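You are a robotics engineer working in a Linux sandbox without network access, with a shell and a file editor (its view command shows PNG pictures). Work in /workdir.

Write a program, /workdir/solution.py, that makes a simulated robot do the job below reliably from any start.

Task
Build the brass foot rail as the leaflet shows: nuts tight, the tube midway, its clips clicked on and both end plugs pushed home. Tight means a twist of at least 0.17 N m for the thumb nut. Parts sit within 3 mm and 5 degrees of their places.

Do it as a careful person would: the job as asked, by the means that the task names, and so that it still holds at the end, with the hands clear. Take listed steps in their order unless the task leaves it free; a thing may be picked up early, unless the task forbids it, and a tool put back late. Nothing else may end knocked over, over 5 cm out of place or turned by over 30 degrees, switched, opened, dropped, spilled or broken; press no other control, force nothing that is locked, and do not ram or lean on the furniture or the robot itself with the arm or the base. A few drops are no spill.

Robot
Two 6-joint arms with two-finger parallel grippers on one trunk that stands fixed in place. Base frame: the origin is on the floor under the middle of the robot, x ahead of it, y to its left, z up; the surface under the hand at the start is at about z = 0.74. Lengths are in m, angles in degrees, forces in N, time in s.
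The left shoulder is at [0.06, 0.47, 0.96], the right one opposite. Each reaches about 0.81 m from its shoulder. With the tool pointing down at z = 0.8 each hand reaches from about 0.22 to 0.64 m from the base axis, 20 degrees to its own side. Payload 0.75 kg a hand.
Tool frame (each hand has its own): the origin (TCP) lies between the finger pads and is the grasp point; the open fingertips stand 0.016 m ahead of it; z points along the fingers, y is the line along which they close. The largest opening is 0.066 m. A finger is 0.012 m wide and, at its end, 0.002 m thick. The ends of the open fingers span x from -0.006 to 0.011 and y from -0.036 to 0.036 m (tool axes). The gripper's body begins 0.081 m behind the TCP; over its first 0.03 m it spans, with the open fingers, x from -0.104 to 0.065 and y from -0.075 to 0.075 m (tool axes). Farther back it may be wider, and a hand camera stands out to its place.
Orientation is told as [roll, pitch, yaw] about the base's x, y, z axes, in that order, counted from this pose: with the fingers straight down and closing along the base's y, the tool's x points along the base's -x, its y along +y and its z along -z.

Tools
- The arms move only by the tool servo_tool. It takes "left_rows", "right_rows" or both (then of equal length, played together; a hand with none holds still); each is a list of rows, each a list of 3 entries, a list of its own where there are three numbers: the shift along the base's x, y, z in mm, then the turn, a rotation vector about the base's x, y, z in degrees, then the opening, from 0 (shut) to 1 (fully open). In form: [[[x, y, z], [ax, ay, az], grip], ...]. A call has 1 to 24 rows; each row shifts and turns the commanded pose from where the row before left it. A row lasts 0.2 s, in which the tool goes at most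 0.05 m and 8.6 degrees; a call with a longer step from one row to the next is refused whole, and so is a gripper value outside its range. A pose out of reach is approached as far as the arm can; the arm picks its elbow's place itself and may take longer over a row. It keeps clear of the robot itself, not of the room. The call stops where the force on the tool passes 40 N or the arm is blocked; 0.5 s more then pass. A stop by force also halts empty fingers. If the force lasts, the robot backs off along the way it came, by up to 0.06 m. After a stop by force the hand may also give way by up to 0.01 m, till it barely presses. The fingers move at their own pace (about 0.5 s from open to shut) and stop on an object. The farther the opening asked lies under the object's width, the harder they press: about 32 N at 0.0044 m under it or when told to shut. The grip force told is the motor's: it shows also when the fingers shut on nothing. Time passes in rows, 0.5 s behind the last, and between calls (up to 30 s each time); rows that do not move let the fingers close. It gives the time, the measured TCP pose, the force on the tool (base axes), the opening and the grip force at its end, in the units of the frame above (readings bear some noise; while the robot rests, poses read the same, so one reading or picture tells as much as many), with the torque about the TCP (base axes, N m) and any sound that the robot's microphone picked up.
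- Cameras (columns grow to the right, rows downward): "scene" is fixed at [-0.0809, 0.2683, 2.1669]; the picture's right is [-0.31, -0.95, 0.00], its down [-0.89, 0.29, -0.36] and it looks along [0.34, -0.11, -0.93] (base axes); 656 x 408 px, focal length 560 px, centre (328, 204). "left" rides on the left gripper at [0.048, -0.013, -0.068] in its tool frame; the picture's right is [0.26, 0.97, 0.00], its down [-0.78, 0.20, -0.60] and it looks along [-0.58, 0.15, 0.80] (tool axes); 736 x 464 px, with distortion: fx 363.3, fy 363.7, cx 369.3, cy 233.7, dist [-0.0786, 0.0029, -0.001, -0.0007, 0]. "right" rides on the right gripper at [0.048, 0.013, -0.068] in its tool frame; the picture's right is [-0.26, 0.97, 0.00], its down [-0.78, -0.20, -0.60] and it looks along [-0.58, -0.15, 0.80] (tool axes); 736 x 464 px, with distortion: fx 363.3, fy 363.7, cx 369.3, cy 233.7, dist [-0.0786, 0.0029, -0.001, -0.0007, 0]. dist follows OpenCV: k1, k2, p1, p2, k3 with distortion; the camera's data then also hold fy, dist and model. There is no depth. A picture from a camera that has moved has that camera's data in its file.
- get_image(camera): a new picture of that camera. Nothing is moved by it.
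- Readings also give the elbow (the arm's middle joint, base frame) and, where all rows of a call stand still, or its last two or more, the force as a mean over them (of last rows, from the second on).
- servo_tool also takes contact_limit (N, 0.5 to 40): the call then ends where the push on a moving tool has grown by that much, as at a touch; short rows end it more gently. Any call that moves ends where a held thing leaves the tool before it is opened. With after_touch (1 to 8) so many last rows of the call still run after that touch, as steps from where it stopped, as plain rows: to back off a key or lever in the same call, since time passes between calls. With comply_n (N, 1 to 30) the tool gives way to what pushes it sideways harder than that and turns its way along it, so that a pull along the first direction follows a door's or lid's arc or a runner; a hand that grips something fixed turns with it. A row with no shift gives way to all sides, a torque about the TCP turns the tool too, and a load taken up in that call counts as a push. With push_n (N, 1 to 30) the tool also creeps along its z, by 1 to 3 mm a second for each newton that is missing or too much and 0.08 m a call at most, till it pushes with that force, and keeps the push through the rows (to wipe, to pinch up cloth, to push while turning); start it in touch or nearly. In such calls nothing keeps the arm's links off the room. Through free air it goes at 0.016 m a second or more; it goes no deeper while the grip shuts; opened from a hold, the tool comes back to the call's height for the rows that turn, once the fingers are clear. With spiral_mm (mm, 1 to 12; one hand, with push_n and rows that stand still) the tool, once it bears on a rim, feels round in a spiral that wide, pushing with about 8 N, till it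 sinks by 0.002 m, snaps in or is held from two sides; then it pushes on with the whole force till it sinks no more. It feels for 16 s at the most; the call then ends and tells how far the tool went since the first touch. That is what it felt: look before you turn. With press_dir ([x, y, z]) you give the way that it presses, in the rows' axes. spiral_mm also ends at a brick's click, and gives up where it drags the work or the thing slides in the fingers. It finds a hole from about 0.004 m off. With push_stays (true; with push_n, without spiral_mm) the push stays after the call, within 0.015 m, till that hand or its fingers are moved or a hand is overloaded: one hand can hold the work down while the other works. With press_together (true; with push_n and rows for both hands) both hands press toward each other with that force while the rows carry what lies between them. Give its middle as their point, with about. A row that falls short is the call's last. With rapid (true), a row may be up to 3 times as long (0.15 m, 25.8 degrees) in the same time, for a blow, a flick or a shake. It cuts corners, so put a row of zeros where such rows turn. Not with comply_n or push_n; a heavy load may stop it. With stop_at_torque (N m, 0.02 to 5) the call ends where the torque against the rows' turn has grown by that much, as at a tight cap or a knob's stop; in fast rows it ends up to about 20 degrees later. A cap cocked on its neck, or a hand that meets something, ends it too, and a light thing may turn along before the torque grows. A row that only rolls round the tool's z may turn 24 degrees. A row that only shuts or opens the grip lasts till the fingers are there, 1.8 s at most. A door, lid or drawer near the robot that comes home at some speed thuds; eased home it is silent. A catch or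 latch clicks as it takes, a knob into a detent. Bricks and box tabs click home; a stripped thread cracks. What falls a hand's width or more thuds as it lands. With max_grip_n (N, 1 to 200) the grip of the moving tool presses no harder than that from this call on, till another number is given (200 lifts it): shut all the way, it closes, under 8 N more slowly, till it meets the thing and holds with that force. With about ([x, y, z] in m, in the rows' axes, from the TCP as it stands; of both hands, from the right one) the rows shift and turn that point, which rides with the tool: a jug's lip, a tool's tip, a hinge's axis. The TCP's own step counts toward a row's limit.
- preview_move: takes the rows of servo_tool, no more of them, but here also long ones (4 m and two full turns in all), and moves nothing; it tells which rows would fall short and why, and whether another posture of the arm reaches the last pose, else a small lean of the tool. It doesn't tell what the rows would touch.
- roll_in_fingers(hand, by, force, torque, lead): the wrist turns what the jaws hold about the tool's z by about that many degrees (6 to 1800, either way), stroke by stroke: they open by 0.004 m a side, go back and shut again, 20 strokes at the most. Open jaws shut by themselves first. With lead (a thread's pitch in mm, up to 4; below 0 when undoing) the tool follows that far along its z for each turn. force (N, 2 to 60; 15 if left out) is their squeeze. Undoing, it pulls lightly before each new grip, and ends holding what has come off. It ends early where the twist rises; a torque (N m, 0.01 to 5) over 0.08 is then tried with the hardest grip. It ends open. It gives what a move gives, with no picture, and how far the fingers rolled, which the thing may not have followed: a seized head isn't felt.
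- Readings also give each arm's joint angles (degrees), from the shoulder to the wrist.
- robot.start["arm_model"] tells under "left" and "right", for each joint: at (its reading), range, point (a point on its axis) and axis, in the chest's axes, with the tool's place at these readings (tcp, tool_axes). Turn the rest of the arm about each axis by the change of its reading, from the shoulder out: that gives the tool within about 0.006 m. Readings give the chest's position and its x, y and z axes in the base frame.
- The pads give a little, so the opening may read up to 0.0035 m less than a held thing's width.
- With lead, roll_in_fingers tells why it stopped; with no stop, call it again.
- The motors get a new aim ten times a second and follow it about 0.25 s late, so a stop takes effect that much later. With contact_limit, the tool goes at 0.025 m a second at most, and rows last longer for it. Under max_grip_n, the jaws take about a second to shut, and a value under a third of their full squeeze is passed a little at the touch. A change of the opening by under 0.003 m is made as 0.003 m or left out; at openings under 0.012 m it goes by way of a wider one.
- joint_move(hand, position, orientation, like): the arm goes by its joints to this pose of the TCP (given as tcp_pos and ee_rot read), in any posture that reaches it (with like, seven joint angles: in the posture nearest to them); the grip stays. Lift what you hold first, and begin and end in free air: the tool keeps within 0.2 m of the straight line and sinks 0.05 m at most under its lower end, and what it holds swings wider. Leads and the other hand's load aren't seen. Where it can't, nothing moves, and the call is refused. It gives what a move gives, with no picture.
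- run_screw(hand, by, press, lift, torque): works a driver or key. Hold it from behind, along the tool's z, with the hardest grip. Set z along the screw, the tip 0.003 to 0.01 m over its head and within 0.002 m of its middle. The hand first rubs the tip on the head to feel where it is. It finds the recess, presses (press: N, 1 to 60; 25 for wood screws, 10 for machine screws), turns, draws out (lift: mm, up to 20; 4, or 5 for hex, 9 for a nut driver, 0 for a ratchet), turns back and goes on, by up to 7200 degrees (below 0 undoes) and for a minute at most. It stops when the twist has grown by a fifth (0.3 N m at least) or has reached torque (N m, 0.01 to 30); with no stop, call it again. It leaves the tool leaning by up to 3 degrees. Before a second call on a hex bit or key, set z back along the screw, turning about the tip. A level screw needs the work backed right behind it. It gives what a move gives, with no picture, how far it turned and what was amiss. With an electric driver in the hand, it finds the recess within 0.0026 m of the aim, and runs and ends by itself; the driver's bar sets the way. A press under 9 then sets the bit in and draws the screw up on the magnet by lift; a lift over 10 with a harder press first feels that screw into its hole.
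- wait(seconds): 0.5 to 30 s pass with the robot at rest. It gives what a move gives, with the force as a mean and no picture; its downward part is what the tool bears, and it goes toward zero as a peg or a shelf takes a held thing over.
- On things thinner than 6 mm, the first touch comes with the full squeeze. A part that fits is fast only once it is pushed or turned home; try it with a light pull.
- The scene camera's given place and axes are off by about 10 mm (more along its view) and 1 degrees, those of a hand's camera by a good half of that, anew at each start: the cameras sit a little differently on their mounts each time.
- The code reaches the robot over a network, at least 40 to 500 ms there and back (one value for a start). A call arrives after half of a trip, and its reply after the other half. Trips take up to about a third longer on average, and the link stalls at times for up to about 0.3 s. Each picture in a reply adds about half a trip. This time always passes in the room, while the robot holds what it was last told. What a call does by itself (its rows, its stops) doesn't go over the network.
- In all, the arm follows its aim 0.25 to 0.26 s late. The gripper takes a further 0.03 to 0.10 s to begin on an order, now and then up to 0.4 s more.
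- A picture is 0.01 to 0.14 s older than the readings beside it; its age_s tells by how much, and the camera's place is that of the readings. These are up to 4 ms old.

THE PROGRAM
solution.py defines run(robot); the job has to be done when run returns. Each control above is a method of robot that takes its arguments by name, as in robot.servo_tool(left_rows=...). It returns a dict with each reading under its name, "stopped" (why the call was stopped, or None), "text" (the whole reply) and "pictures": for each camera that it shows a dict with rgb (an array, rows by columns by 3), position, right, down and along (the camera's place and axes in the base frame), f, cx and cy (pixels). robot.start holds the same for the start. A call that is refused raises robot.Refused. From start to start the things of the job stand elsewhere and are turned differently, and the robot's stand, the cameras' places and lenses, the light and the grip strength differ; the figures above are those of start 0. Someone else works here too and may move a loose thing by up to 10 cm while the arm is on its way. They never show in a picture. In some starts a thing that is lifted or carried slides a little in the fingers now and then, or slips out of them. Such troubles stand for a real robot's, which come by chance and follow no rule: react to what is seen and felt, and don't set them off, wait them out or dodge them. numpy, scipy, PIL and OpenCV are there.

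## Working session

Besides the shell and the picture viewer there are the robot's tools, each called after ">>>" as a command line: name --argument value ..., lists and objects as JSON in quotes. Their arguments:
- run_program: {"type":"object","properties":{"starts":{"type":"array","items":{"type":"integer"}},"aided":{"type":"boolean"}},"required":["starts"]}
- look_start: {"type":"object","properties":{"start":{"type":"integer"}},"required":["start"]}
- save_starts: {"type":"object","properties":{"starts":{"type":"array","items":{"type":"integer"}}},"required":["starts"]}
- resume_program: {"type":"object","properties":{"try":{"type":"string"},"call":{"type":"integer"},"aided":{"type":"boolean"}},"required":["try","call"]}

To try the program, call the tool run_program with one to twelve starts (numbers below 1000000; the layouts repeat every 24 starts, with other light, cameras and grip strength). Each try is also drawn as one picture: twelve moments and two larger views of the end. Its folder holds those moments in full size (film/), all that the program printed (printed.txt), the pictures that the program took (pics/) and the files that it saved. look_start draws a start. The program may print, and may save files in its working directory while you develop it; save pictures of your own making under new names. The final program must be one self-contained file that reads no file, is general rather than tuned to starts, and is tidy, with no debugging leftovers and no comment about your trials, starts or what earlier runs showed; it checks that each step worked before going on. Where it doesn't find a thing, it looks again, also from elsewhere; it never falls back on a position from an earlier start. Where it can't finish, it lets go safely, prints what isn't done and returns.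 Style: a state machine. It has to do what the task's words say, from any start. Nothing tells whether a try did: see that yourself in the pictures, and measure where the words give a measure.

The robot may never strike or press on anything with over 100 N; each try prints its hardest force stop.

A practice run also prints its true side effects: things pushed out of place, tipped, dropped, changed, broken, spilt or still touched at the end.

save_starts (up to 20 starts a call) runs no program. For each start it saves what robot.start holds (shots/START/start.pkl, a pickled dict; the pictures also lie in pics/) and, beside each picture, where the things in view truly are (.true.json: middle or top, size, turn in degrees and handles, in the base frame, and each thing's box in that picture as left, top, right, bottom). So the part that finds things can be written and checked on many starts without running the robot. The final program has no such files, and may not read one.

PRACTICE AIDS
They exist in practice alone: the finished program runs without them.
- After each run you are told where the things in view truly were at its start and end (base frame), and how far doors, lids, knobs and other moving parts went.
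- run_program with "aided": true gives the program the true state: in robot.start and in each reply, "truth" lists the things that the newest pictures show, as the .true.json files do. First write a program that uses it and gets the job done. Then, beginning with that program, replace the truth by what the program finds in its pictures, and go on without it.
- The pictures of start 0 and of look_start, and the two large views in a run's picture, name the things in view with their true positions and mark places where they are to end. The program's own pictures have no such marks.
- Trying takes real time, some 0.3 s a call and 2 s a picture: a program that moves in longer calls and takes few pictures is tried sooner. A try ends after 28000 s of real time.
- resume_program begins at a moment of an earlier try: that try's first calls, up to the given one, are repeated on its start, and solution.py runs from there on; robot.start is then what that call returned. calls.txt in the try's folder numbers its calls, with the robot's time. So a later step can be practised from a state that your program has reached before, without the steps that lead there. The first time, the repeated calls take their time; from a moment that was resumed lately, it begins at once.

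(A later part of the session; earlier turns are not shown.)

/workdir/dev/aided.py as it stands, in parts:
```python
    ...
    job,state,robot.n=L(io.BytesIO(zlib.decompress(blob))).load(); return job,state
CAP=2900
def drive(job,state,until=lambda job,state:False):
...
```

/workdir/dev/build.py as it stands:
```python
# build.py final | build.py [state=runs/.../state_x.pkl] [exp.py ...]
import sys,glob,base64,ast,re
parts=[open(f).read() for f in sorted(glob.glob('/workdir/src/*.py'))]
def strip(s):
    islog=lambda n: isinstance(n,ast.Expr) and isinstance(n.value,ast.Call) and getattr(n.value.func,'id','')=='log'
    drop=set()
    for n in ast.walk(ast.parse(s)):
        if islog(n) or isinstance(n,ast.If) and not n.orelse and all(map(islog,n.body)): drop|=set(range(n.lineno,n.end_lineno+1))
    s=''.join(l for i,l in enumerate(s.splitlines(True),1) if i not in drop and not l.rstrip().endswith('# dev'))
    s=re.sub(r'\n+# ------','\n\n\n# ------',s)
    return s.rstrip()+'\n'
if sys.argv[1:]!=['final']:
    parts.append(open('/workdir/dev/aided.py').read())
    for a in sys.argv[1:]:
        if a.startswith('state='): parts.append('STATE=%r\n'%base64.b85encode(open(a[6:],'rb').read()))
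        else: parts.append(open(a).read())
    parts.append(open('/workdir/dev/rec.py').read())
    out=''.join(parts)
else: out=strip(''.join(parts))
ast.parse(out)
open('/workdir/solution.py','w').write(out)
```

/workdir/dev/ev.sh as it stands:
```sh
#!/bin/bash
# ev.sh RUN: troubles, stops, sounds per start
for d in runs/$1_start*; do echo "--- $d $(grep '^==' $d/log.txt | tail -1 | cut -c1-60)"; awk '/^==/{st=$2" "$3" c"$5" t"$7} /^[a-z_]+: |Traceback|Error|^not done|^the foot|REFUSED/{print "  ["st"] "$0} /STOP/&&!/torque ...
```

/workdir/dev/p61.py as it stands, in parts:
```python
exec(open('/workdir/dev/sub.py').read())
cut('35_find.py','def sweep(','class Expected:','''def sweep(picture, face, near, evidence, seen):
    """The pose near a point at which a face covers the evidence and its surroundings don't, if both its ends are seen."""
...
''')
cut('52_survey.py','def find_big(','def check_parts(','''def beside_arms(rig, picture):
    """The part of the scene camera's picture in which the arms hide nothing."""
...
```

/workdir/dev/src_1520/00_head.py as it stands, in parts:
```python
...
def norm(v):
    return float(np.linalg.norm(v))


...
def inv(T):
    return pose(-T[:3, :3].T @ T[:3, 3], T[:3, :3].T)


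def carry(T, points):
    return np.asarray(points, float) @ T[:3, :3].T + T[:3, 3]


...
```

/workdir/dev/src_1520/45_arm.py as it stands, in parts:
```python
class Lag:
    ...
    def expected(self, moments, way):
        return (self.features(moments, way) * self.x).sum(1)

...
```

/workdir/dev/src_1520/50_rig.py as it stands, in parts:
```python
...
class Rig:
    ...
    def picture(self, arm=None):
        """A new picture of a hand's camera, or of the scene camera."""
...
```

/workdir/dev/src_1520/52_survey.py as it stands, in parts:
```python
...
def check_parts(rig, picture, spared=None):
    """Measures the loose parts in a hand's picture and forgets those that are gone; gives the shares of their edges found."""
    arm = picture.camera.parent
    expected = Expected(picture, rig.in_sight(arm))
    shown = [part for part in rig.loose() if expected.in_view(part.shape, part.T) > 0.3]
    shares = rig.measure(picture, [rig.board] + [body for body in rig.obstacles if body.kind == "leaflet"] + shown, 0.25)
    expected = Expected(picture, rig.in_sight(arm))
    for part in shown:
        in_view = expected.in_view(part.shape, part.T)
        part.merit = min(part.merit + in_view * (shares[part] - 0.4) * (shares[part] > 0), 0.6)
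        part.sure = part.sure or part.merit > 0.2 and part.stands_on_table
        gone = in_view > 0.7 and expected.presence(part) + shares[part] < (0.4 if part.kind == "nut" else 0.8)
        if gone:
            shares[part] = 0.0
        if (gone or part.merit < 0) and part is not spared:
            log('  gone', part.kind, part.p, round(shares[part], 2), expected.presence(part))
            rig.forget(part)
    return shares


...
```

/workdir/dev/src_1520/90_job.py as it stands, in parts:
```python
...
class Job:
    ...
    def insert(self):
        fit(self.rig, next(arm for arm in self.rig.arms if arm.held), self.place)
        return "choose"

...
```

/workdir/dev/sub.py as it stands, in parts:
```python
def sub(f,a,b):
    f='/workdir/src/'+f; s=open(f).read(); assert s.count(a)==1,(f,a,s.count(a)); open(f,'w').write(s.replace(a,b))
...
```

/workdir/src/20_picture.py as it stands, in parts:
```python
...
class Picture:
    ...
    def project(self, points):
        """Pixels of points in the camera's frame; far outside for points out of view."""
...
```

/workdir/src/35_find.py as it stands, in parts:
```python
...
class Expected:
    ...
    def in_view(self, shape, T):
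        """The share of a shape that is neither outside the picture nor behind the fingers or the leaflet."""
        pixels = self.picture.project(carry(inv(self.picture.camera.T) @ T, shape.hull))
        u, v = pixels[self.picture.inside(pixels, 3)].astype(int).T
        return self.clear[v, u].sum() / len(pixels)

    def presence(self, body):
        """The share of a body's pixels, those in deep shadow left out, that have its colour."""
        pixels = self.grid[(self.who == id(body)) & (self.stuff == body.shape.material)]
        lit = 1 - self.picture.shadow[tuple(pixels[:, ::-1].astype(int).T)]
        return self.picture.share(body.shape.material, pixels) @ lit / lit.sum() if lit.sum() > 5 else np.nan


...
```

View /workdir/v/a.png

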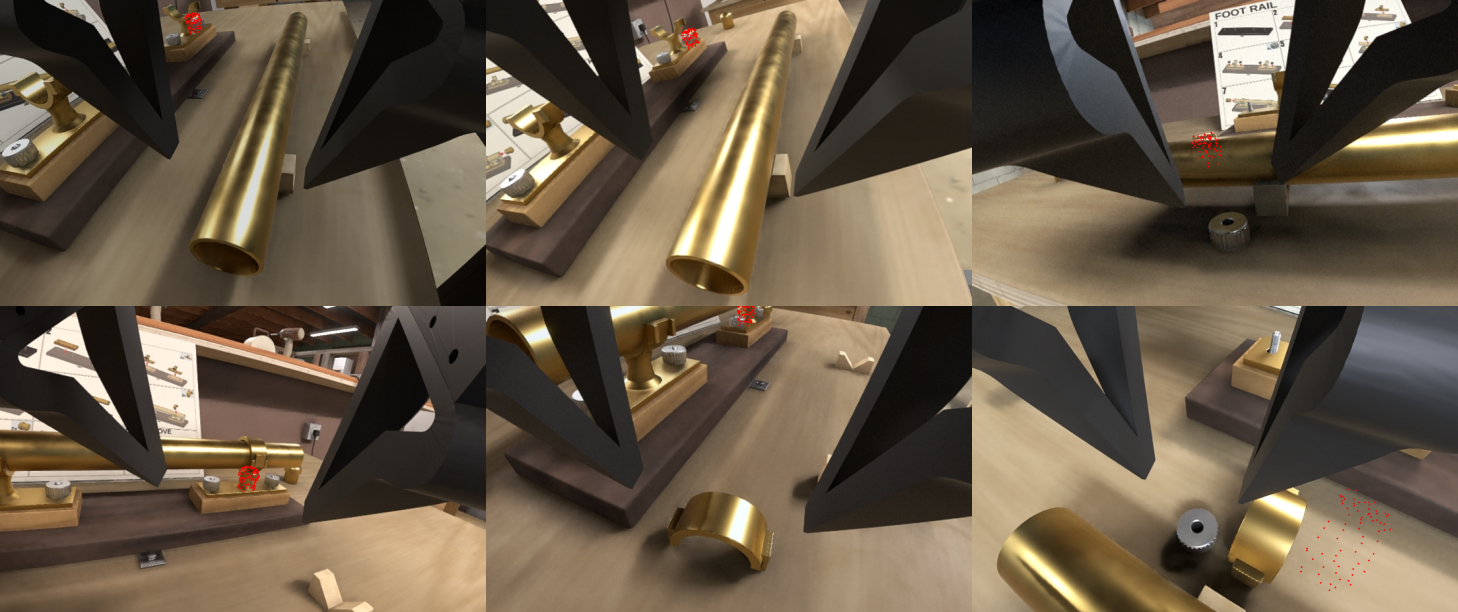

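```bash
cd /workdir && python3 - <<'E'
import sys; sys.path.insert(0,'dev')
from sub import sub
sub('35_find.py','''    def presence(self, body):''','''    def cover(self, body):
        """The share of a body's outer contour that the body itself fills; it is small for one that is hidden."""
        pixels = self.picture.project(carry(inv(self.picture.camera.T) @ body.T, body.shape.hull))
        return (self.who == id(body)).sum() * self.CELL ** 2 / (cv2.contourArea(cv2.convexHull(pixels.astype(np.float32))) + 1)

    def presence(self, body):''')
sub('52_survey.py','''        in_view = expected.in_view(part.shape, part.T)
''','''        in_view = min(expected.in_view(part.shape, part.T), 2 * expected.cover(part))
''')
E
OMP_NUM_THREADS=1 python3 dev/t80.py 044_start217:524 044_start223:702 044_start235:288 043_start204:723 043_start207:780 043_start209:428 043_start205:43 044_start223:43 044_start234:54 2>&1 | head -40
```

```text
044_start217:524
044_start223:702
  gone plug [ 0.65 -0.44  0.74] 0.0 0.38431373
  merit before 0.6 dist 0.7
044_start235:288
043_start204:723
 diverged 761
043_start207:780
043_start209:428
  gone clip [0.42 0.17 0.74] 0.0 0.0
  merit before 0.44 dist 0.16
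fetch: the hand has no room at the nut
043_start205:43
044_start223:43
fetch: the block is not where it was
044_start234:54
fetch: the block is not where it was
```

```bash
cd /workdir && for a in "215 267" "222 884" "223 43" "234 54"; do set -- $a; echo "=== $1"; awk -v c=$2 '/^==/{on=($5==c); if(on)n=0} on&&!/trial/{print substr($0,1,170)}' runs/044_start$1/log.txt | tail -9; done
```

```text
=== 215
== fetch nut5 call 267 clock 548 cpu 59 n 170
leg nut [0.28 0.3  0.74] left -24 22 1.6 None
  approach nut left 0.67 [-0.42 -0.08 -0.    0.   -0.    0.  ]
  ADRIFT left [-0.03  0.14  0.28 -1.41 -0.74  0.13]
fetch: the hand does not get to where it is sent
=== 222
== fetch clip9 call 884 clock 1541 cpu 81 n 164
leg clip [0.6  0.39 0.74] left 0 56 3.8 [0.3  0.03 0.74]
  approach clip left 0.69 [-0.07 -0.94 -0.   -0.    0.   -0.04]
  at [-0.57  0.81  0.81  0.07  0.44  0.09]
  width 0.0 [ 0.15  1.17  2.28 -0.   -0.06  0.05]
fetch: the fingers missed the clip
=== 223
== fetch block0 call 43 clock 78 cpu 19 n 158
leg block [0.31 0.   0.74] right 0 50 0.8 None
  approach block right 0.03 [0. 0. 0. 0. 0. 0.]
  approach block right 0.0 [0. 0. 0. 0. 0. 0.]
fetch: the block is not where it was
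=== 234
== fetch block0 call 54 clock 99 cpu 32 n 164
leg block [0.34 0.23 0.74] left 0 50 5.0 [0.28 0.15 0.74]
  new block 1 0.84 [301.3  260.04 749.1 ] [-0. -0.  1.] [([0.297, 0.255, 0.749], -133.0, 0, [0.74, 0.759])]
  approach block left 0.02 [-0.22  0.22 -0.    0.   -0.   -0.02]
  approach block left 0.0 [-0.38  0.57 -0.    0.   -0.   -0.07]
fetch: the block is not where it was
```

```bash
cd /workdir && python3 - <<'E'
import sys; sys.path.insert(0,'dev')
from sub import sub
sub('52_survey.py','''2 * expected.cover(part))
''','''2 * expected.cover(part)) * (norm(part.p - arm.p) < 0.5)
''')
E
sed -i 's/^CAP=2900/CAP=3300/' dev/aided.py; OMP_NUM_THREADS=1 python3 dev/t80.py 044_start223:702 043_start209:428 044_start218:106 044_start218:0 2>&1 | head; rm -rf dev/src_1630; cp -r src dev/src_1630; python3 dev/build.py
```

```text
044_start223:702
043_start209:428
  gone clip [0.42 0.17 0.74] 0.0 0.0
  merit before 0.44 dist 0.16
fetch: the hand has no room at the nut
044_start218:106
044_start218:0
 diverged 16
```

>>> run_program --starts '[218,1079,1052,1023,1039,1022,1024,1064,1040,1019,1061,1044]' --aided true

```text
start 218: the program ran to its end; ended at 1755 s after 758 calls; force stops 0; side effects: none; picture: runs/045_start218/film.png
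truly, at the start (base frame, m): oak block middle [0.326, 0.455, 0.749], turned 113.0 degrees; rail bracket middle [0.449, -0.229, 0.766], turned 75.0 degrees; oak block middle [0.502, 0.378, 0.749], turned 70.0 degrees; rail bracket middle [0.328, -0.254, 0.766], turned 72.0 degrees; brass tube middle [0.33, 0.07, 0.771], turned 180.0 degrees; end plug middle [0.581, -0.042, 0.762], turned -64.0 degrees; end plug middle [0.449, -0.358, 0.762], turned -28.0 degrees; thumb nut middle [0.266, 0.194, 0.746], turned -82.0 degrees; thumb nut middle [0.275, -0.018, 0.746], turned 13.0 degrees; thumb nut middle [0.576, 0.133, 0.746], turned 53.0 degrees; thumb nut middle [0.387, 0.011, 0.746], turned 61.0 degrees; saddle clip middle [0.427, 0.212, 0.757], turned 56.0 degrees; saddle clip middle [0.671, 0.495, 0.757], turned -96.0 degrees
truly, at the end (base frame, m): oak block middle [0.51, -0.064, 0.771], turned -90.0 degrees; rail bracket middle [0.509, -0.066, 0.807], turned -90.0 degrees; oak block middle [0.51, 0.205, 0.771], turned -90.0 degrees; rail bracket middle [0.509, 0.205, 0.807], turned -90.0 degrees; brass tube middle [0.509, 0.07, 0.832], turned 174.0 degrees; end plug middle [0.468, -0.422, 0.762], turned 86.0 degrees; end plug middle [0.449, -0.358, 0.762], turned -28.0 degrees; saddle clip middle [0.509, -0.066, 0.84], turned -90.0 degrees; saddle clip middle [0.646, 0.393, 0.757], turned 70.0 degrees

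start 1079: the program ran to its end; ended at 1684 s after 790 calls; force stops 0; side effects: none; picture: runs/045_start1079/film.png
truly, at the start (base frame, m): oak block middle [0.342, 0.397, 0.749], turned -84.0 degrees; rail bracket middle [0.331, -0.26, 0.766], turned 4.0 degrees; oak block middle [0.685, 0.373, 0.749], turned 142.0 degrees; rail bracket middle [0.404, -0.099, 0.766], turned -94.0 degrees; brass tube middle [0.33, 0.07, 0.771], turned 180.0 degrees; end plug middle [0.564, -0.196, 0.762], turned -24.0 degrees; end plug middle [0.505, -0.346, 0.762], turned 138.0 degrees; thumb nut middle [0.273, 0.299, 0.746], turned 177.0 degrees; thumb nut middle [0.437, 0.287, 0.746], turned -110.0 degrees; thumb nut middle [0.277, 0.018, 0.746], turned -44.0 degrees; thumb nut middle [0.589, -0.019, 0.746], turned -104.0 degrees; saddle clip middle [0.499, 0.365, 0.757], turned -131.0 degrees; saddle clip middle [0.424, 0.45, 0.757], turned -105.0 degrees
truly, at the end (base frame, m): oak block middle [0.51, -0.064, 0.771], turned -90.0 degrees; rail bracket middle [0.509, 0.205, 0.807], turned -90.0 degrees; oak block middle [0.51, 0.205, 0.771], turned 90.0 degrees; rail bracket middle [0.509, -0.066, 0.807], turned -90.0 degrees; brass tube middle [0.509, 0.07, 0.832], turned 0.0 degrees; end plug middle [0.509, 0.286, 0.832], turned 0.0 degrees; end plug middle [0.509, -0.147, 0.832], turned -180.0 degrees; saddle clip middle [0.509, -0.066, 0.84], turned 90.0 degrees; saddle clip middle [0.509, 0.205, 0.84], turned 90.0 degrees

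start 1052: the program ran to its end; ended at 1630 s after 758 calls; force stops 0; side effects: none; picture: runs/045_start1052/film.png
truly, at the start (base frame, m): oak block middle [0.4, 0.55, 0.749], turned -145.0 degrees; rail bracket middle [0.293, -0.368, 0.766], turned -2.0 degrees; oak block middle [0.338, 0.373, 0.749], turned 27.0 degrees; rail bracket middle [0.56, -0.27, 0.766], turned -132.0 degrees; brass tube middle [0.33, 0.07, 0.771], turned 180.0 degrees; end plug middle [0.615, -0.08, 0.762], turned -85.0 degrees; end plug middle [0.456, -0.212, 0.762], turned -68.0 degrees; thumb nut middle [0.55, 0.339, 0.746], turned 5.0 degrees; thumb nut middle [0.43, 0.007, 0.746], turned 28.0 degrees; thumb nut middle [0.418, 0.122, 0.746], turned 82.0 degrees; thumb nut middle [0.664, -0.202, 0.746], turned 179.0 degrees; saddle clip middle [0.484, 0.392, 0.757], turned -123.0 degrees; saddle clip middle [0.474, 0.332, 0.757], turned -100.0 degrees
truly, at the end (base frame, m): oak block middle [0.511, -0.064, 0.771], turned -90.0 degrees; rail bracket middle [0.509, 0.206, 0.807], turned 90.0 degrees; oak block middle [0.51, 0.205, 0.771], turned -90.0 degrees; rail bracket middle [0.509, -0.066, 0.807], turned -90.0 degrees; brass tube middle [0.509, 0.069, 0.832], turned 0.0 degrees; end plug middle [0.509, -0.147, 0.832], turned 180.0 degrees; end plug middle [0.509, 0.286, 0.832], turned 0.0 degrees; saddle clip middle [0.509, 0.206, 0.84], turned 90.0 degrees; saddle clip middle [0.509, -0.066, 0.84], turned 90.0 degrees

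start 1023: the program ran to its end; ended at 1448 s after 824 calls; force stops 0; side effects: none; picture: runs/045_start1023/film.png
truly, at the start (base frame, m): oak block middle [0.359, 0.445, 0.749], turned 91.0 degrees; rail bracket middle [0.319, -0.337, 0.766], turned -68.0 degrees; oak block middle [0.456, 0.408, 0.749], turned -116.0 degrees; rail bracket middle [0.455, -0.36, 0.766], turned 48.0 degrees; brass tube middle [0.38, 0.07, 0.771], turned 180.0 degrees; end plug middle [0.619, -0.233, 0.762], turned -139.0 degrees; end plug middle [0.594, -0.304, 0.762], turned -146.0 degrees; thumb nut middle [0.723, 0.401, 0.746], turned 72.0 degrees; thumb nut middle [0.637, 0.355, 0.746], turned -14.0 degrees; thumb nut middle [0.484, -0.212, 0.746], turned -106.0 degrees; thumb nut middle [0.451, 0.03, 0.746], turned 47.0 degrees; saddle clip middle [0.453, 0.287, 0.757], turned -83.0 degrees; saddle clip middle [0.474, 0.549, 0.757], turned 132.0 degrees
truly, at the end (base frame, m): oak block middle [0.559, 0.206, 0.771], turned 90.0 degrees; rail bracket middle [0.559, -0.064, 0.807], turned 90.0 degrees; oak block middle [0.561, -0.065, 0.771], turned 90.0 degrees; rail bracket middle [0.559, 0.206, 0.807], turned -90.0 degrees; brass tube middle [0.559, 0.069, 0.832], turned -5.0 degrees; end plug middle [0.559, 0.286, 0.832], turned 0.0 degrees; end plug middle [0.56, -0.147, 0.832], turned -180.0 degrees; thumb nut middle [0.56, 0.255, 0.792], turned -82.0 degrees; thumb nut middle [0.56, 0.155, 0.792], turned -2.0 degrees; saddle clip middle [0.559, 0.206, 0.84], turned -90.0 degrees; saddle clip middle [0.559, -0.064, 0.84], turned 90.0 degrees

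start 1039: the program ran to its end; ended at 1647 s after 915 calls; force stops 0; side effects: none; picture: runs/045_start1039/film.png
truly, at the start (base frame, m): oak block middle [0.344, 0.322, 0.749], turned 17.0 degrees; rail bracket middle [0.358, -0.424, 0.766], turned -93.0 degrees; oak block middle [0.497, 0.287, 0.749], turned -73.0 degrees; rail bracket middle [0.482, -0.407, 0.766], turned -71.0 degrees; brass tube middle [0.38, -0.08, 0.771], turned -180.0 degrees; end plug middle [0.639, -0.433, 0.762], turned -84.0 degrees; end plug middle [0.566, -0.543, 0.762], turned -17.0 degrees; thumb nut middle [0.441, -0.274, 0.746], turned 74.0 degrees; thumb nut middle [0.437, -0.03, 0.746], turned -112.0 degrees; thumb nut middle [0.584, -0.376, 0.746], turned -65.0 degrees; thumb nut middle [0.317, -0.307, 0.746], turned -101.0 degrees; saddle clip middle [0.693, 0.229, 0.757], turned -139.0 degrees; saddle clip middle [0.73, 0.344, 0.757], turned 14.0 degrees
truly, at the end (base frame, m): oak block middle [0.561, -0.215, 0.771], turned -90.0 degrees; rail bracket middle [0.559, 0.055, 0.807], turned 90.0 degrees; oak block middle [0.559, 0.056, 0.771], turned -90.0 degrees; rail bracket middle [0.559, -0.216, 0.807], turned -90.0 degrees; brass tube middle [0.559, -0.079, 0.832], turned -1.0 degrees; end plug middle [0.559, 0.137, 0.832], turned 0.0 degrees; end plug middle [0.56, -0.296, 0.832], turned -180.0 degrees; thumb nut middle [0.56, 0.105, 0.792], turned -58.0 degrees; thumb nut middle [0.56, -0.165, 0.792], turned -26.0 degrees; saddle clip middle [0.559, 0.055, 0.84], turned -90.0 degrees; saddle clip middle [0.559, -0.216, 0.84], turned -90.0 degrees

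start 1022: the program ran to its end; ended at 1390 s after 704 calls; force stops 0; side effects: none; picture: runs/045_start1022/film.png
truly, at the start (base frame, m): oak block middle [0.361, 0.546, 0.749], turned -152.0 degrees; rail bracket middle [0.297, -0.23, 0.766], turned 44.0 degrees; oak block middle [0.402, 0.277, 0.749], turned 85.0 degrees; rail bracket middle [0.43, -0.278, 0.766], turned 103.0 degrees; brass tube middle [0.33, 0.07, 0.771], turned 180.0 degrees; end plug middle [0.511, -0.194, 0.762], turned -99.0 degrees; end plug middle [0.629, -0.319, 0.762], turned 75.0 degrees; thumb nut middle [0.331, 0.322, 0.746], turned -150.0 degrees; thumb nut middle [0.235, 0.242, 0.746], turned 85.0 degrees; thumb nut middle [0.601, 0.191, 0.746], turned -97.0 degrees; thumb nut middle [0.419, -0.019, 0.746], turned 29.0 degrees; saddle clip middle [0.625, 0.344, 0.757], turned 36.0 degrees; saddle clip middle [0.67, 0.55, 0.757], turned -145.0 degrees
truly, at the end (base frame, m): oak block middle [0.51, 0.205, 0.771], turned 90.0 degrees; rail bracket middle [0.509, -0.066, 0.807], turned -90.0 degrees; oak block middle [0.51, -0.064, 0.771], turned 90.0 degrees; rail bracket middle [0.509, 0.205, 0.807], turned 90.0 degrees; brass tube middle [0.509, 0.07, 0.832], turned 0.0 degrees; end plug middle [0.51, 0.286, 0.832], turned 0.0 degrees; end plug middle [0.509, -0.147, 0.832], turned 180.0 degrees; saddle clip middle [0.509, -0.066, 0.84], turned 90.0 degrees; saddle clip middle [0.509, 0.205, 0.84], turned 90.0 degrees

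start 1024: the program ran to its end; ended at 1357 s after 729 calls; force stops 0; side effects: none; picture: runs/045_start1024/film.png
truly, at the start (base frame, m): oak block middle [0.378, 0.384, 0.749], turned 17.0 degrees; rail bracket middle [0.307, -0.236, 0.766], turned -90.0 degrees; oak block middle [0.59, 0.458, 0.749], turned 37.0 degrees; rail bracket middle [0.456, -0.315, 0.766], turned -85.0 degrees; brass tube middle [0.33, 0.07, 0.771], turned 180.0 degrees; end plug middle [0.558, -0.217, 0.762], turned 161.0 degrees; end plug middle [0.654, -0.408, 0.762], turned 114.0 degrees; thumb nut middle [0.436, 0.229, 0.746], turned 64.0 degrees; thumb nut middle [0.586, 0.263, 0.746], turned 16.0 degrees; thumb nut middle [0.284, 0.066, 0.746], turned 173.0 degrees; thumb nut middle [0.414, -0.005, 0.746], turned 29.0 degrees; saddle clip middle [0.504, 0.335, 0.757], turned -12.0 degrees; saddle clip middle [0.466, 0.529, 0.757], turned -172.0 degrees
truly, at the end (base frame, m): oak block middle [0.509, -0.064, 0.771], turned 90.0 degrees; rail bracket middle [0.509, 0.205, 0.807], turned -90.0 degrees; oak block middle [0.509, 0.205, 0.771], turned -90.0 degrees; rail bracket middle [0.509, -0.066, 0.807], turned -90.0 degrees; brass tube middle [0.509, 0.069, 0.832], turned 0.0 degrees; end plug middle [0.509, -0.147, 0.832], turned 180.0 degrees; end plug middle [0.509, 0.286, 0.832], turned -180.0 degrees; saddle clip middle [0.509, 0.205, 0.84], turned 90.0 degrees; saddle clip middle [0.509, -0.066, 0.84], turned 90.0 degrees

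start 1064: the program ran to its end; ended at 1603 s after 811 calls; force stops 0; side effects: none; picture: runs/045_start1064/film.png
truly, at the start (base frame, m): oak block middle [0.664, 0.495, 0.749], turned 100.0 degrees; rail bracket middle [0.305, -0.349, 0.766], turned -122.0 degrees; oak block middle [0.386, 0.404, 0.749], turned -102.0 degrees; rail bracket middle [0.533, -0.243, 0.766], turned 99.0 degrees; brass tube middle [0.33, 0.07, 0.771], turned 180.0 degrees; end plug middle [0.6, -0.111, 0.762], turned -67.0 degrees; end plug middle [0.547, -0.421, 0.762], turned 109.0 degrees; thumb nut middle [0.423, 0.297, 0.746], turned 110.0 degrees; thumb nut middle [0.386, 0.255, 0.746], turned -94.0 degrees; thumb nut middle [0.356, -0.182, 0.746], turned -105.0 degrees; thumb nut middle [0.31, -0.182, 0.746], turned 9.0 degrees; saddle clip middle [0.516, 0.345, 0.757], turned 60.0 degrees; saddle clip middle [0.47, 0.455, 0.757], turned -104.0 degrees; leaflet middle [0.748, 0.171, 0.873], turned -82.0 degrees
truly, at the end (base frame, m): oak block middle [0.511, -0.065, 0.771], turned 90.0 degrees; rail bracket middle [0.509, 0.205, 0.807], turned -90.0 degrees; oak block middle [0.51, 0.204, 0.771], turned 90.0 degrees; rail bracket middle [0.509, -0.066, 0.807], turned 90.0 degrees; brass tube middle [0.509, 0.07, 0.832], turned 1.0 degrees; end plug middle [0.51, 0.287, 0.832], turned 0.0 degrees; end plug middle [0.509, -0.146, 0.832], turned 0.0 degrees; saddle clip middle [0.509, 0.205, 0.84], turned 90.0 degrees; saddle clip middle [0.509, -0.066, 0.84], turned 90.0 degrees

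start 1040: the program ran to its end; ended at 1881 s after 857 calls; force stops 0; side effects: none; picture: runs/045_start1040/film.png
truly, at the start (base frame, m): oak block middle [0.664, 0.495, 0.749], turned 100.0 degrees; rail bracket middle [0.305, -0.349, 0.766], turned -122.0 degrees; oak block middle [0.385, 0.404, 0.749], turned -102.0 degrees; rail bracket middle [0.533, -0.243, 0.766], turned 99.0 degrees; brass tube middle [0.33, 0.07, 0.771], turned -180.0 degrees; end plug middle [0.6, -0.11, 0.762], turned -67.0 degrees; end plug middle [0.548, -0.421, 0.762], turned 109.0 degrees; thumb nut middle [0.423, 0.298, 0.746], turned 110.0 degrees; thumb nut middle [0.385, 0.256, 0.746], turned -94.0 degrees; thumb nut middle [0.356, -0.182, 0.746], turned -105.0 degrees; thumb nut middle [0.31, -0.182, 0.746], turned 9.0 degrees; saddle clip middle [0.516, 0.346, 0.757], turned 60.0 degrees; saddle clip middle [0.47, 0.456, 0.757], turned -103.0 degrees
truly, at the end (base frame, m): oak block middle [0.51, -0.064, 0.771], turned 90.0 degrees; rail bracket middle [0.509, 0.206, 0.807], turned -90.0 degrees; oak block middle [0.509, 0.206, 0.771], turned 90.0 degrees; rail bracket middle [0.509, -0.066, 0.807], turned 90.0 degrees; brass tube middle [0.509, 0.07, 0.832], turned 0.0 degrees; end plug middle [0.51, -0.146, 0.832], turned 0.0 degrees; end plug middle [0.509, 0.287, 0.832], turned -180.0 degrees; saddle clip middle [0.509, -0.066, 0.84], turned 90.0 degrees; saddle clip middle [0.509, 0.206, 0.84], turned 90.0 degrees

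start 1019: the program ran to its end; ended at 1425 s after 710 calls; force stops 0; side effects: none; picture: runs/045_start1019/film.png
truly, at the start (base frame, m): oak block middle [0.383, 0.501, 0.749], turned -93.0 degrees; rail bracket middle [0.341, -0.193, 0.766], turned -91.0 degrees; oak block middle [0.641, 0.528, 0.749], turned -153.0 degrees; rail bracket middle [0.444, -0.299, 0.766], turned -91.0 degrees; brass tube middle [0.33, 0.12, 0.771], turned 180.0 degrees; end plug middle [0.642, -0.101, 0.762], turned -43.0 degrees; end plug middle [0.538, -0.199, 0.762], turned 5.0 degrees; thumb nut middle [0.28, 0.248, 0.746], turned 128.0 degrees; thumb nut middle [0.438, 0.186, 0.746], turned 58.0 degrees; thumb nut middle [0.379, 0.116, 0.746], turned -93.0 degrees; thumb nut middle [0.604, 0.087, 0.746], turned -15.0 degrees; saddle clip middle [0.489, 0.37, 0.757], turned 110.0 degrees; saddle clip middle [0.412, 0.35, 0.757], turned 140.0 degrees; leaflet middle [0.755, 0.162, 0.873], turned -89.0 degrees
truly, at the end (base frame, m): oak block middle [0.51, -0.014, 0.771], turned -90.0 degrees; rail bracket middle [0.509, 0.255, 0.807], turned 90.0 degrees; oak block middle [0.509, 0.256, 0.771], turned 90.0 degrees; rail bracket middle [0.509, -0.015, 0.807], turned 90.0 degrees; brass tube middle [0.509, 0.12, 0.832], turned -1.0 degrees; end plug middle [0.509, 0.336, 0.832], turned -180.0 degrees; end plug middle [0.51, -0.097, 0.832], turned -180.0 degrees; saddle clip middle [0.509, 0.255, 0.84], turned 90.0 degrees; saddle clip middle [0.509, -0.015, 0.84], turned 90.0 degrees

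start 1061: the program ran to its end; ended at 1484 s after 700 calls; force stops 0; side effects: none; picture: runs/045_start1061/film.png
truly, at the start (base frame, m): oak block middle [0.313, 0.477, 0.749], turned -124.0 degrees; rail bracket middle [0.492, -0.405, 0.766], turned -30.0 degrees; oak block middle [0.471, 0.505, 0.749], turned -6.0 degrees; rail bracket middle [0.375, -0.257, 0.766], turned 172.0 degrees; brass tube middle [0.33, 0.07, 0.771], turned 180.0 degrees; end plug middle [0.596, -0.159, 0.762], turned -148.0 degrees; end plug middle [0.377, -0.427, 0.762], turned -115.0 degrees; thumb nut middle [0.356, 0.375, 0.746], turned -14.0 degrees; thumb nut middle [0.4, 0.11, 0.746], turned 100.0 degrees; thumb nut middle [0.444, -0.033, 0.746], turned 59.0 degrees; thumb nut middle [0.382, -0.02, 0.746], turned -1.0 degrees; saddle clip middle [0.6, 0.246, 0.757], turned -40.0 degrees; saddle clip middle [0.653, 0.341, 0.757], turned -77.0 degrees
truly, at the end (base frame, m): oak block middle [0.51, -0.066, 0.771], turned -90.0 degrees; rail bracket middle [0.509, -0.065, 0.807], turned -90.0 degrees; oak block middle [0.509, 0.206, 0.771], turned -90.0 degrees; rail bracket middle [0.509, 0.206, 0.807], turned 90.0 degrees; brass tube middle [0.509, 0.07, 0.832], turned -10.0 degrees; end plug middle [0.509, 0.286, 0.832], turned -180.0 degrees; end plug middle [0.51, -0.147, 0.832], turned -180.0 degrees; saddle clip middle [0.509, 0.206, 0.84], turned -89.0 degrees; saddle clip middle [0.509, -0.065, 0.84], turned 90.0 degrees

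start 1044: the program ran to its end; ended at 1317 s after 669 calls; force stops 0; side effects: none; picture: runs/045_start1044/film.png
truly, at the start (base frame, m): oak block middle [0.312, 0.19, 0.749], turned -89.0 degrees; rail bracket middle [0.306, -0.464, 0.766], turned 127.0 degrees; oak block middle [0.446, 0.226, 0.749], turned 144.0 degrees; rail bracket middle [0.441, -0.478, 0.766], turned 85.0 degrees; brass tube middle [0.33, -0.13, 0.771], turned 180.0 degrees; end plug middle [0.592, -0.325, 0.762], turned 11.0 degrees; end plug middle [0.614, -0.454, 0.762], turned -18.0 degrees; thumb nut middle [0.423, -0.301, 0.746], turned -135.0 degrees; thumb nut middle [0.274, 0.05, 0.746], turned 93.0 degrees; thumb nut middle [0.254, -0.005, 0.746], turned -102.0 degrees; thumb nut middle [0.265, -0.195, 0.746], turned -116.0 degrees; saddle clip middle [0.72, 0.235, 0.757], turned 158.0 degrees; saddle clip middle [0.567, 0.237, 0.757], turned -26.0 degrees; leaflet middle [0.743, -0.05, 0.873], turned -90.0 degrees
truly, at the end (base frame, m): oak block middle [0.509, -0.266, 0.771], turned -90.0 degrees; rail bracket middle [0.509, 0.006, 0.807], turned -90.0 degrees; oak block middle [0.51, 0.006, 0.771], turned -90.0 degrees; rail bracket middle [0.509, -0.266, 0.807], turned 90.0 degrees; brass tube middle [0.509, -0.129, 0.832], turned 2.0 degrees; end plug middle [0.51, 0.087, 0.832], turned 0.0 degrees; end plug middle [0.509, -0.346, 0.832], turned 0.0 degrees; thumb nut middle [0.51, -0.315, 0.792], turned -91.0 degrees; thumb nut middle [0.51, 0.055, 0.792], turned -168.0 degrees; thumb nut middle [0.51, -0.045, 0.792], turned 143.0 degrees; thumb nut middle [0.51, -0.215, 0.792], turned -104.0 degrees; saddle clip middle [0.509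, 0.006, 0.84], turned 90.0 degrees; saddle clip middle [0.509, -0.266, 0.84], turned 90.0 degrees
```

```bash
cd /workdir; dev/ev.sh 045 14 2>&1 | cut -c1-200; awk '/^== fetch clip10/{on=1} on&&!/trial/&&!/^search/{print substr($0,1,200)}' runs/045_start218/log.txt | head -70
```

```text
--- runs/045_start1019 == leave plug12 call 709 clock 1420 cpu 108 n 164
  [leave plug12 c709 t1420] the foot rail is built
--- runs/045_start1022 == leave plug12 call 703 clock 1385 cpu 112 n 164
  [fetch bracket2 c71 t126] fetch: the bracket is not where it was
  [leave plug12 c703 t1385] the foot rail is built
--- runs/045_start1023 == leave plug12 call 823 clock 1443 cpu 107 n 164
  [leave plug12 c823 t1443] the foot rail is built
--- runs/045_start1024 == leave plug12 call 728 clock 1352 cpu 101 n 158
  [fetch clip10 c588 t1132]   STOP stopped in row 6 (left hand): the held thing left the tool; the commanded pose is now the measured one
  [fetch clip10 c588 t1132] fetch: the clip slipped out of the fingers
  [leave plug12 c728 t1352] the foot rail is built
--- runs/045_start1039 == leave plug12 call 914 clock 1642 cpu 110 n 164
  [inspect plug12 c886 t1605] inspect: the tube is not midway, or a plug is not home
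  [leave plug12 c914 t1642] the foot rail is built
--- runs/045_start1040 == leave plug12 call 856 clock 1874 cpu 170 n 182
  [clear call cclock tcpu]   STOP stopped in row 5 (right hand): the held thing left the tool; the commanded pose is now the measured one
  [clear call cclock tcpu] clear: the plug slipped out of the fingers
  [fetch bracket3 c132 t262]   STOP stopped in row 6 (right hand): the held thing left the tool; the commanded pose is now the measured one
  [fetch bracket3 c132 t262] fetch: the bracket slipped out of the fingers
  [fetch clip9 c595 t1344]   STOP stopped in row 7 (right hand): the held thing left the tool; the commanded pose is now the measured one
  [fetch clip9 c595 t1344] fetch: the clip slipped out of the fingers
  [fetch clip10 c657 t1473]   STOP stopped in row 7 (left hand): the held thing left the tool; the commanded pose is now the measured one
  [fetch clip10 c657 t1473] fetch: the clip slipped out of the fingers
  [insert plug11 c734 t1636]   STOP stopped in row 10 (right hand): the held thing left the tool; the commanded pose is now the measured on
  [insert plug11 c734 t1636] insert: the plug slipped out of the fingers
  [fetch plug11 c746 t1668] REFUSED joint_move it found no way there; nothing moved
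  [fetch plug12 c775 t1723]   STOP stopped in row 5 (right hand): the held thing left the tool; the commanded pose is now the measured one
  [fetch plug12 c775 t1723] fetch: the plug slipped out of the fingers
  [leave plug12 c856 t1874] the foot rail is built
--- runs/045_start1044 == leave plug12 call 668 clock 1312 cpu 105 n 176
  [fetch nut6 c273 t570]   STOP stopped in row 7 (right hand): the held thing left the tool; the commanded pose is now the measured one
  [fetch nut6 c273 t570] fetch: the nut slipped out of the fingers
  [leave plug12 c668 t1312] the foot rail is built
--- runs/045_start1052 == leave plug12 call 757 clock 1624 cpu 146 n 176
  [fetch bracket3 c125 t241]   STOP stopped in row 7 (left hand): the held thing left the tool; the commanded pose is now the measured one
  [fetch bracket3 c125 t241] fetch: the bracket slipped out of the fingers
  [fetch clip9 c556 t1243]   STOP stopped in row 5 (left hand): the held thing left the tool; the commanded pose is now the measured one
  [fetch clip9 c556 t1243] fetch: the clip slipped out of the fingers
  [leave plug12 c757 t1624] the foot rail is built
--- runs/045_start1061 == leave plug12 call 699 clock 1477 cpu 99 n 164
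  [leave plug12 c699 t1477] the foot rail is built
--- runs/045_start1064 == leave plug12 call 810 clock 1598 cpu 169 n 176
  [clear call cclock tcpu] clear: the block is not where it was
  [clear call cclock tcpu] clear: the block is not where it was
  [fetch nut6 c406 t822]   STOP stopped in row 6 (left hand): the held thing left the tool; the commanded pose is now the measured one
  [fetch nut6 c406 t822] fetch: the nut slipped out of the fingers
  [leave plug12 c810 t1598] the foot rail is built
--- runs/045_start1079 == leave plug12 call 789 clock 1678 cpu 149 n 176
  [insert block0 c86 t191]   STOP stopped in row 5 (left hand): the held thing left the tool; the commanded pose is now the measured one
  [insert block0 c86 t191] insert: the block slipped out of the fingers
  [fetch block1 c120 t250] fetch: the block is not where it was
  [leave plug12 c789 t1678] the foot rail is built
--- runs/045_start218 == leave clip10 call 756 clock 1748 cpu 151 n 176
  [fetch bracket2 c95 t201]   STOP stopped in row 5 (right hand): the held thing left the tool; the commanded pose is now the measured one
  [fetch bracket2 c95 t201] fetch: the bracket slipped out of the fingers
  [fetch clip9 c544 t1300] fetch: the fingers missed the clip
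  [insert clip10 c614 t1429]   STOP stopped in row 5 (left hand): the held thing left the tool; the commanded pose is now the measured one
  [insert clip10 c614 t1429] insert: the clip slipped out of the fingers
  [fetch clip10 c625 t1448] fetch: the fingers missed the clip
  [fetch clip10 c643 t1490] fetch: the fingers missed the clip
  [fetch clip10 c660 t1529] fetch: the fingers missed the clip
  [fetch clip10 c677 t1568] fetch: the fingers missed the clip
  [fetch clip10 c694 t1607] fetch: the fingers missed the clip
  [fetch clip10 c712 t1648] fetch: the fingers missed the clip
  [fetch clip10 c730 t1689] fetch: the fingers missed the clip
  [fetch clip10 c747 t1726] fetch: the fingers missed the clip
  [leave clip10 c756 t1748] not done: tube, clip, plug, plug
== fetch clip10 call 606 clock 1413 cpu 99 n 164
leg clip [0.7  0.46 0.74] left -24 24 3.1 None
  approach clip left 0.79 [1.54 0.14 0.01 0.   0.01 0.39]
  at [ 0.02 -0.44  0.25  0.14  0.19 -0.2 ]
  width 0.0234 [ 1.66 -0.85  0.97 -0.06 -0.25  0.12]
  hold clip 0.77 [-0.56  0.12 -0.38  0.01  0.95  0.07] width 0.0234
== insert clip10 call 614 clock 1429 cpu 100 n 164
  STOP stopped in row 5 (left hand): the held thing left the tool; the commanded pose is now the measured one
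insert: the clip slipped out of the fingers
== recover clip10 call 615 clock 1432 cpu 100 n 164
== find_parts clip10 call 615 clock 1432 cpu 100 n 164
  new clip 1 0.72 [646.53 400.44 756.23] [ 0.17 -0.05 -0.98] [([0.646, 0.393, 0.757], 70.0, 169, [0.735, 0.779])]
  examine clip [646.53 400.44 756.23] 3 pictures 8 options [([0.646, 0.393, 0.757], 70.0, 169, [0.735, 0.779])]
    option clip [643.7  401.32 773.12] [ 0.17 -0.05 -0.98] [0.67 0.69 0.69] [187 158 155] -> [644.37 401.79 772.06] [ 0.18 -0.06 -0.98]
    option clip [646.32 399.55 774.3 ] [ 0. -0. -1.] [0.65 0.7  0.68] [175 173 161] -> [645.15 401.55 772.36] [ 0.12 -0.05 -0.99]
    option clip [652.43 396.57 740.  ] [0. 0. 1.] [0.3  0.25 0.13] [169 110 142] -> [648.16 399.48 739.99] [ 0. -0.  1.]
    option clip [636.53 398.47 768.  ] [ 0.98 -0.17  0.  ] [0.19 0.15 0.22] [154 127 151] -> [631.79 402.96 766.72] [ 0.97 -0.25  0.04]
    option clip [646.7  401.75 740.  ] [0. 0. 1.] [0.31 0.37 0.14] [173 112 138] -> [647.83 399.55 740.01] [ 0. -0.  1.]
    option clip [670.96 392.14 768.  ] [-0.87  0.5   0.  ] [0.21 0.25 0.12] [124 115 130] -> [653.12 397.75 760.8 ] [-0.9   0.42  0.06]
    option clip [652.14 421.18 751.8 ] [-0.17 -0.98  0.  ] [0.16 0.13 0.23] [175 194 141] -> [651.46 417.12 755.52] [-0.18 -0.98 -0.12]
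    option clip [649.31 385.8  740.  ] [0. 0. 1.] [0.31 0.37 0.12] [171 113 138] -> [647.95 399.5  740.01] [ 0. -0.  1.]
    option clip [643.7  401.32 773.12] [ 0.17 -0.05 -0.98] [0.67 0.69 0.69] [187 158 155] -> [644.37 401.79 772.06] [ 0.18 -0.06 -0.98]
  new clip 3 0.61 [647.42 400.69 755.21] [ 0.18 -0.06 -0.98] [([0.646, 0.393, 0.757], 70.0, 169, [0.735, 0.779])]
== clear clip10 call 625 clock 1448 cpu 105 n 176
== fetch clip10 call 625 clock 1448 cpu 105 n 176
leg clip [0.64 0.4  0.77] left 135 24 9.7 [0.51 0.45 0.77]
  approach clip left 0.68 [ 1.44 -0.61 -0.26 -0.03 -0.21 -0.71]
  at [ 0.14 -0.62  0.28 -0.01  0.09 -0.05]
  width 0.0 [ 0.55 -0.79 -0.21 -0.27  0.07  0.14]
fetch: the fingers missed the clip
== recover clip10 call 632 clock 1469 cpu 106 n 176
== find_parts clip10 call 632 clock 1469 cpu 106 n 176
  new clip 1 0.67 [647.11 401.07 753.66] [ 0.06 -0.02 -1.  ] [([0.646, 0.393, 0.757], 70.0, 169, [0.735, 0.779])]
  examine clip [647.11 401.07 753.66] 3 pictures 8 options [([0.646, 0.393, 0.757], 70.0, 169, [0.735, 0.779])]
    option clip [646.13 401.33 770.78] [ 0.06 -0.02 -1.  ] [0.59 0.67 0.66] [197 152 164] -> [645.05 401.51 771.84] [ 0.12 -0.04 -0.99]
    option clip [647.21 399.68 774.3 ] [ 0. -0. -1.] [0.59 0.67 0.64] [208 155 165] -> [645.31 401.42 771.72] [ 0.1  -0.03 -0.99]
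    option clip [652.11 396.47 740.  ] [0. 0. 1.] [0.33 0.36 0.13] [179 105 144] -> [647.69 399.53 740.01] [ 0. -0.  1.]
    option clip [634.66 393.51 768.  ] [0.98 0.17 0.  ] [0.21 0.22 0.2 ] [195 118 153] -> [638.09 402.58 765.18] [ 0.97 -0.22  0.05]
    option clip [646.67 401.54 740.  ] [0. 0. 1.] [0.34 0.38 0.13] [177 107 141] -> [647.57 399.53 740.02] [ 0. -0.  1.]
    option clip [642.13 408.56 768.  ] [ 0.87 -0.5   0.  ] [0.19 0.35 0.07] [ 98 124 102] -> [617.79 411.84 753.77] [ 0.92 -0.36 -0.17]
    option clip [651.78 421.44 751.8 ] [-0.17 -0.98  0.  ] [0.13 0.13 0.28] [195 163 147] -> [651.94 411.73 752.89] [-0.35 -0.94 -0.01]
    option clip [649.02 385.95 740.  ] [0. 0. 1.] [0.34 0.29 0.14] [184 113 143] -> [648.37 399.22 740.03] [-0. -0.  1.]
    option clip [646.13 401.33 770.78] [ 0.06 -0.02 -1.  ] [0.59 0.67 0.66] [197 152 164] -> [645.05 401.51 771.84] [ 0.12 -0.04 -0.99]
  new clip 3 0.57 [647.08 400.8  754.83] [ 0.12 -0.04 -0.99] [([0.646, 0.393, 0.757], 70.0, 169, [0.735, 0.779])]
== clear clip10 call 643 clock 1490 cpu 111 n 176
== fetch clip10 call 643 clock 1490 cpu 112 n 176
leg clip [0.65 0.4  0.77] left -135 24 9.1 [0.51 0.45 0.77]
  approach clip left 0.72 [ 0.25 -0.31  1.65 -0.43 -1.02 -0.24]
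  at [ 0.27 -0.37 -0.22 -0.06  0.14 -0.19]
  width 0.0 [ 1.33 -0.21  0.73 -0.06 -0.18  0.13]
fetch: the fingers missed the clip
== recover clip10 call 649 clock 1507 cpu 113 n 176
== find_parts clip10 call 649 clock 1507 cpu 113 n 176
  new clip 1 0.68 [647.33 400.74 753.64] [ 0.08 -0.   -1.  ] [([0.646, 0.393, 0.757], 70.0, 169, [0.735, 0.779])]
  examine clip [647.33 400.74 753.64] 3 pictures 8 options [([0.646, 0.393, 0.757], 70.0, 169, [0.735, 0.779])]
    option clip [645.98 400.75 770.74] [ 0.08 -0.   -1.  ] [0.62 0.69 0.66] [196 163 160] -> [644.73 401.67 771.63] [ 0.13 -0.04 -0.99]
    option clip [647.1  399.89 774.3 ] [ 0. -0. -1.] [0.58 0.67 0.63] [200 154 163] -> [645.41 401.44 771.42] [ 0.09 -0.03 -1.  ]
    option clip [651.95 396.68 740.  ] [0. 0. 1.] [0.32 0.34 0.12] [179 110 143] -> [647.45 399.71 740.01] [ 0. -0.  1.]
    option clip [636.09 393.88 768.  ] [0.98 0.17 0.  ] [0.12 0.1  0.15] [205 119 193] -> [630.87 399.86 771.98] [ 1.   -0.06  0.02]
    option clip [646.57 401.47 740.  ] [0. 0. 1.] [0.3  0.34 0.14] [178 112 143] -> [647.34 399.4  740.02] [-0. -0.  1.]
    option clip [671.12 391.44 768.  ] [-0.87  0.5   0.  ] [0.3  0.21 0.31] [89 89 85] -> [672.27 386.57 737.06] [-0.85  0.47 -0.24]
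    option clip [651.35 421.4  751.8 ] [-0.17 -0.98  0.  ] [0.15 0.15 0.31] [185 195 155] -> [650.59 412.8  756.15] [-0.26 -0.95 -0.15]
    option clip [648.65 385.94 740.  ] [0. 0. 1.] [0.32 0.29 0.13] [177 108 144] -> [648.16 399.17 740.02] [-0. -0.  1.]
    option clip [645.98 400.75 770.74] [ 0.08 -0.   -1.  ] [0.62 0.69 0.66] [196 163 160] -> [644.73 401.67 771.63] [ 0.13 -0.04 -0.99]
  new clip 3 0.58 [646.96 400.92 754.64] [ 0.13 -0.04 -0.99] [([0.646, 0.393, 0.757], 70.0, 169, [0.735, 0.779])]
== clear clip10 call 660 clock 1529 cpu 117 n 176
== fetch clip10 call 660 clock 1529 cpu 118 n 176
leg clip [0.64 0.4  0.77] left -135 24 9.9 [0.51 0.45 0.77]
  approach clip left 0.73 [ 0.36 -0.51  1.59 -0.38 -0.64 -0.31]
  at [-0.16 -0.48  0.2   0.03 -0.01 -0.03]
```

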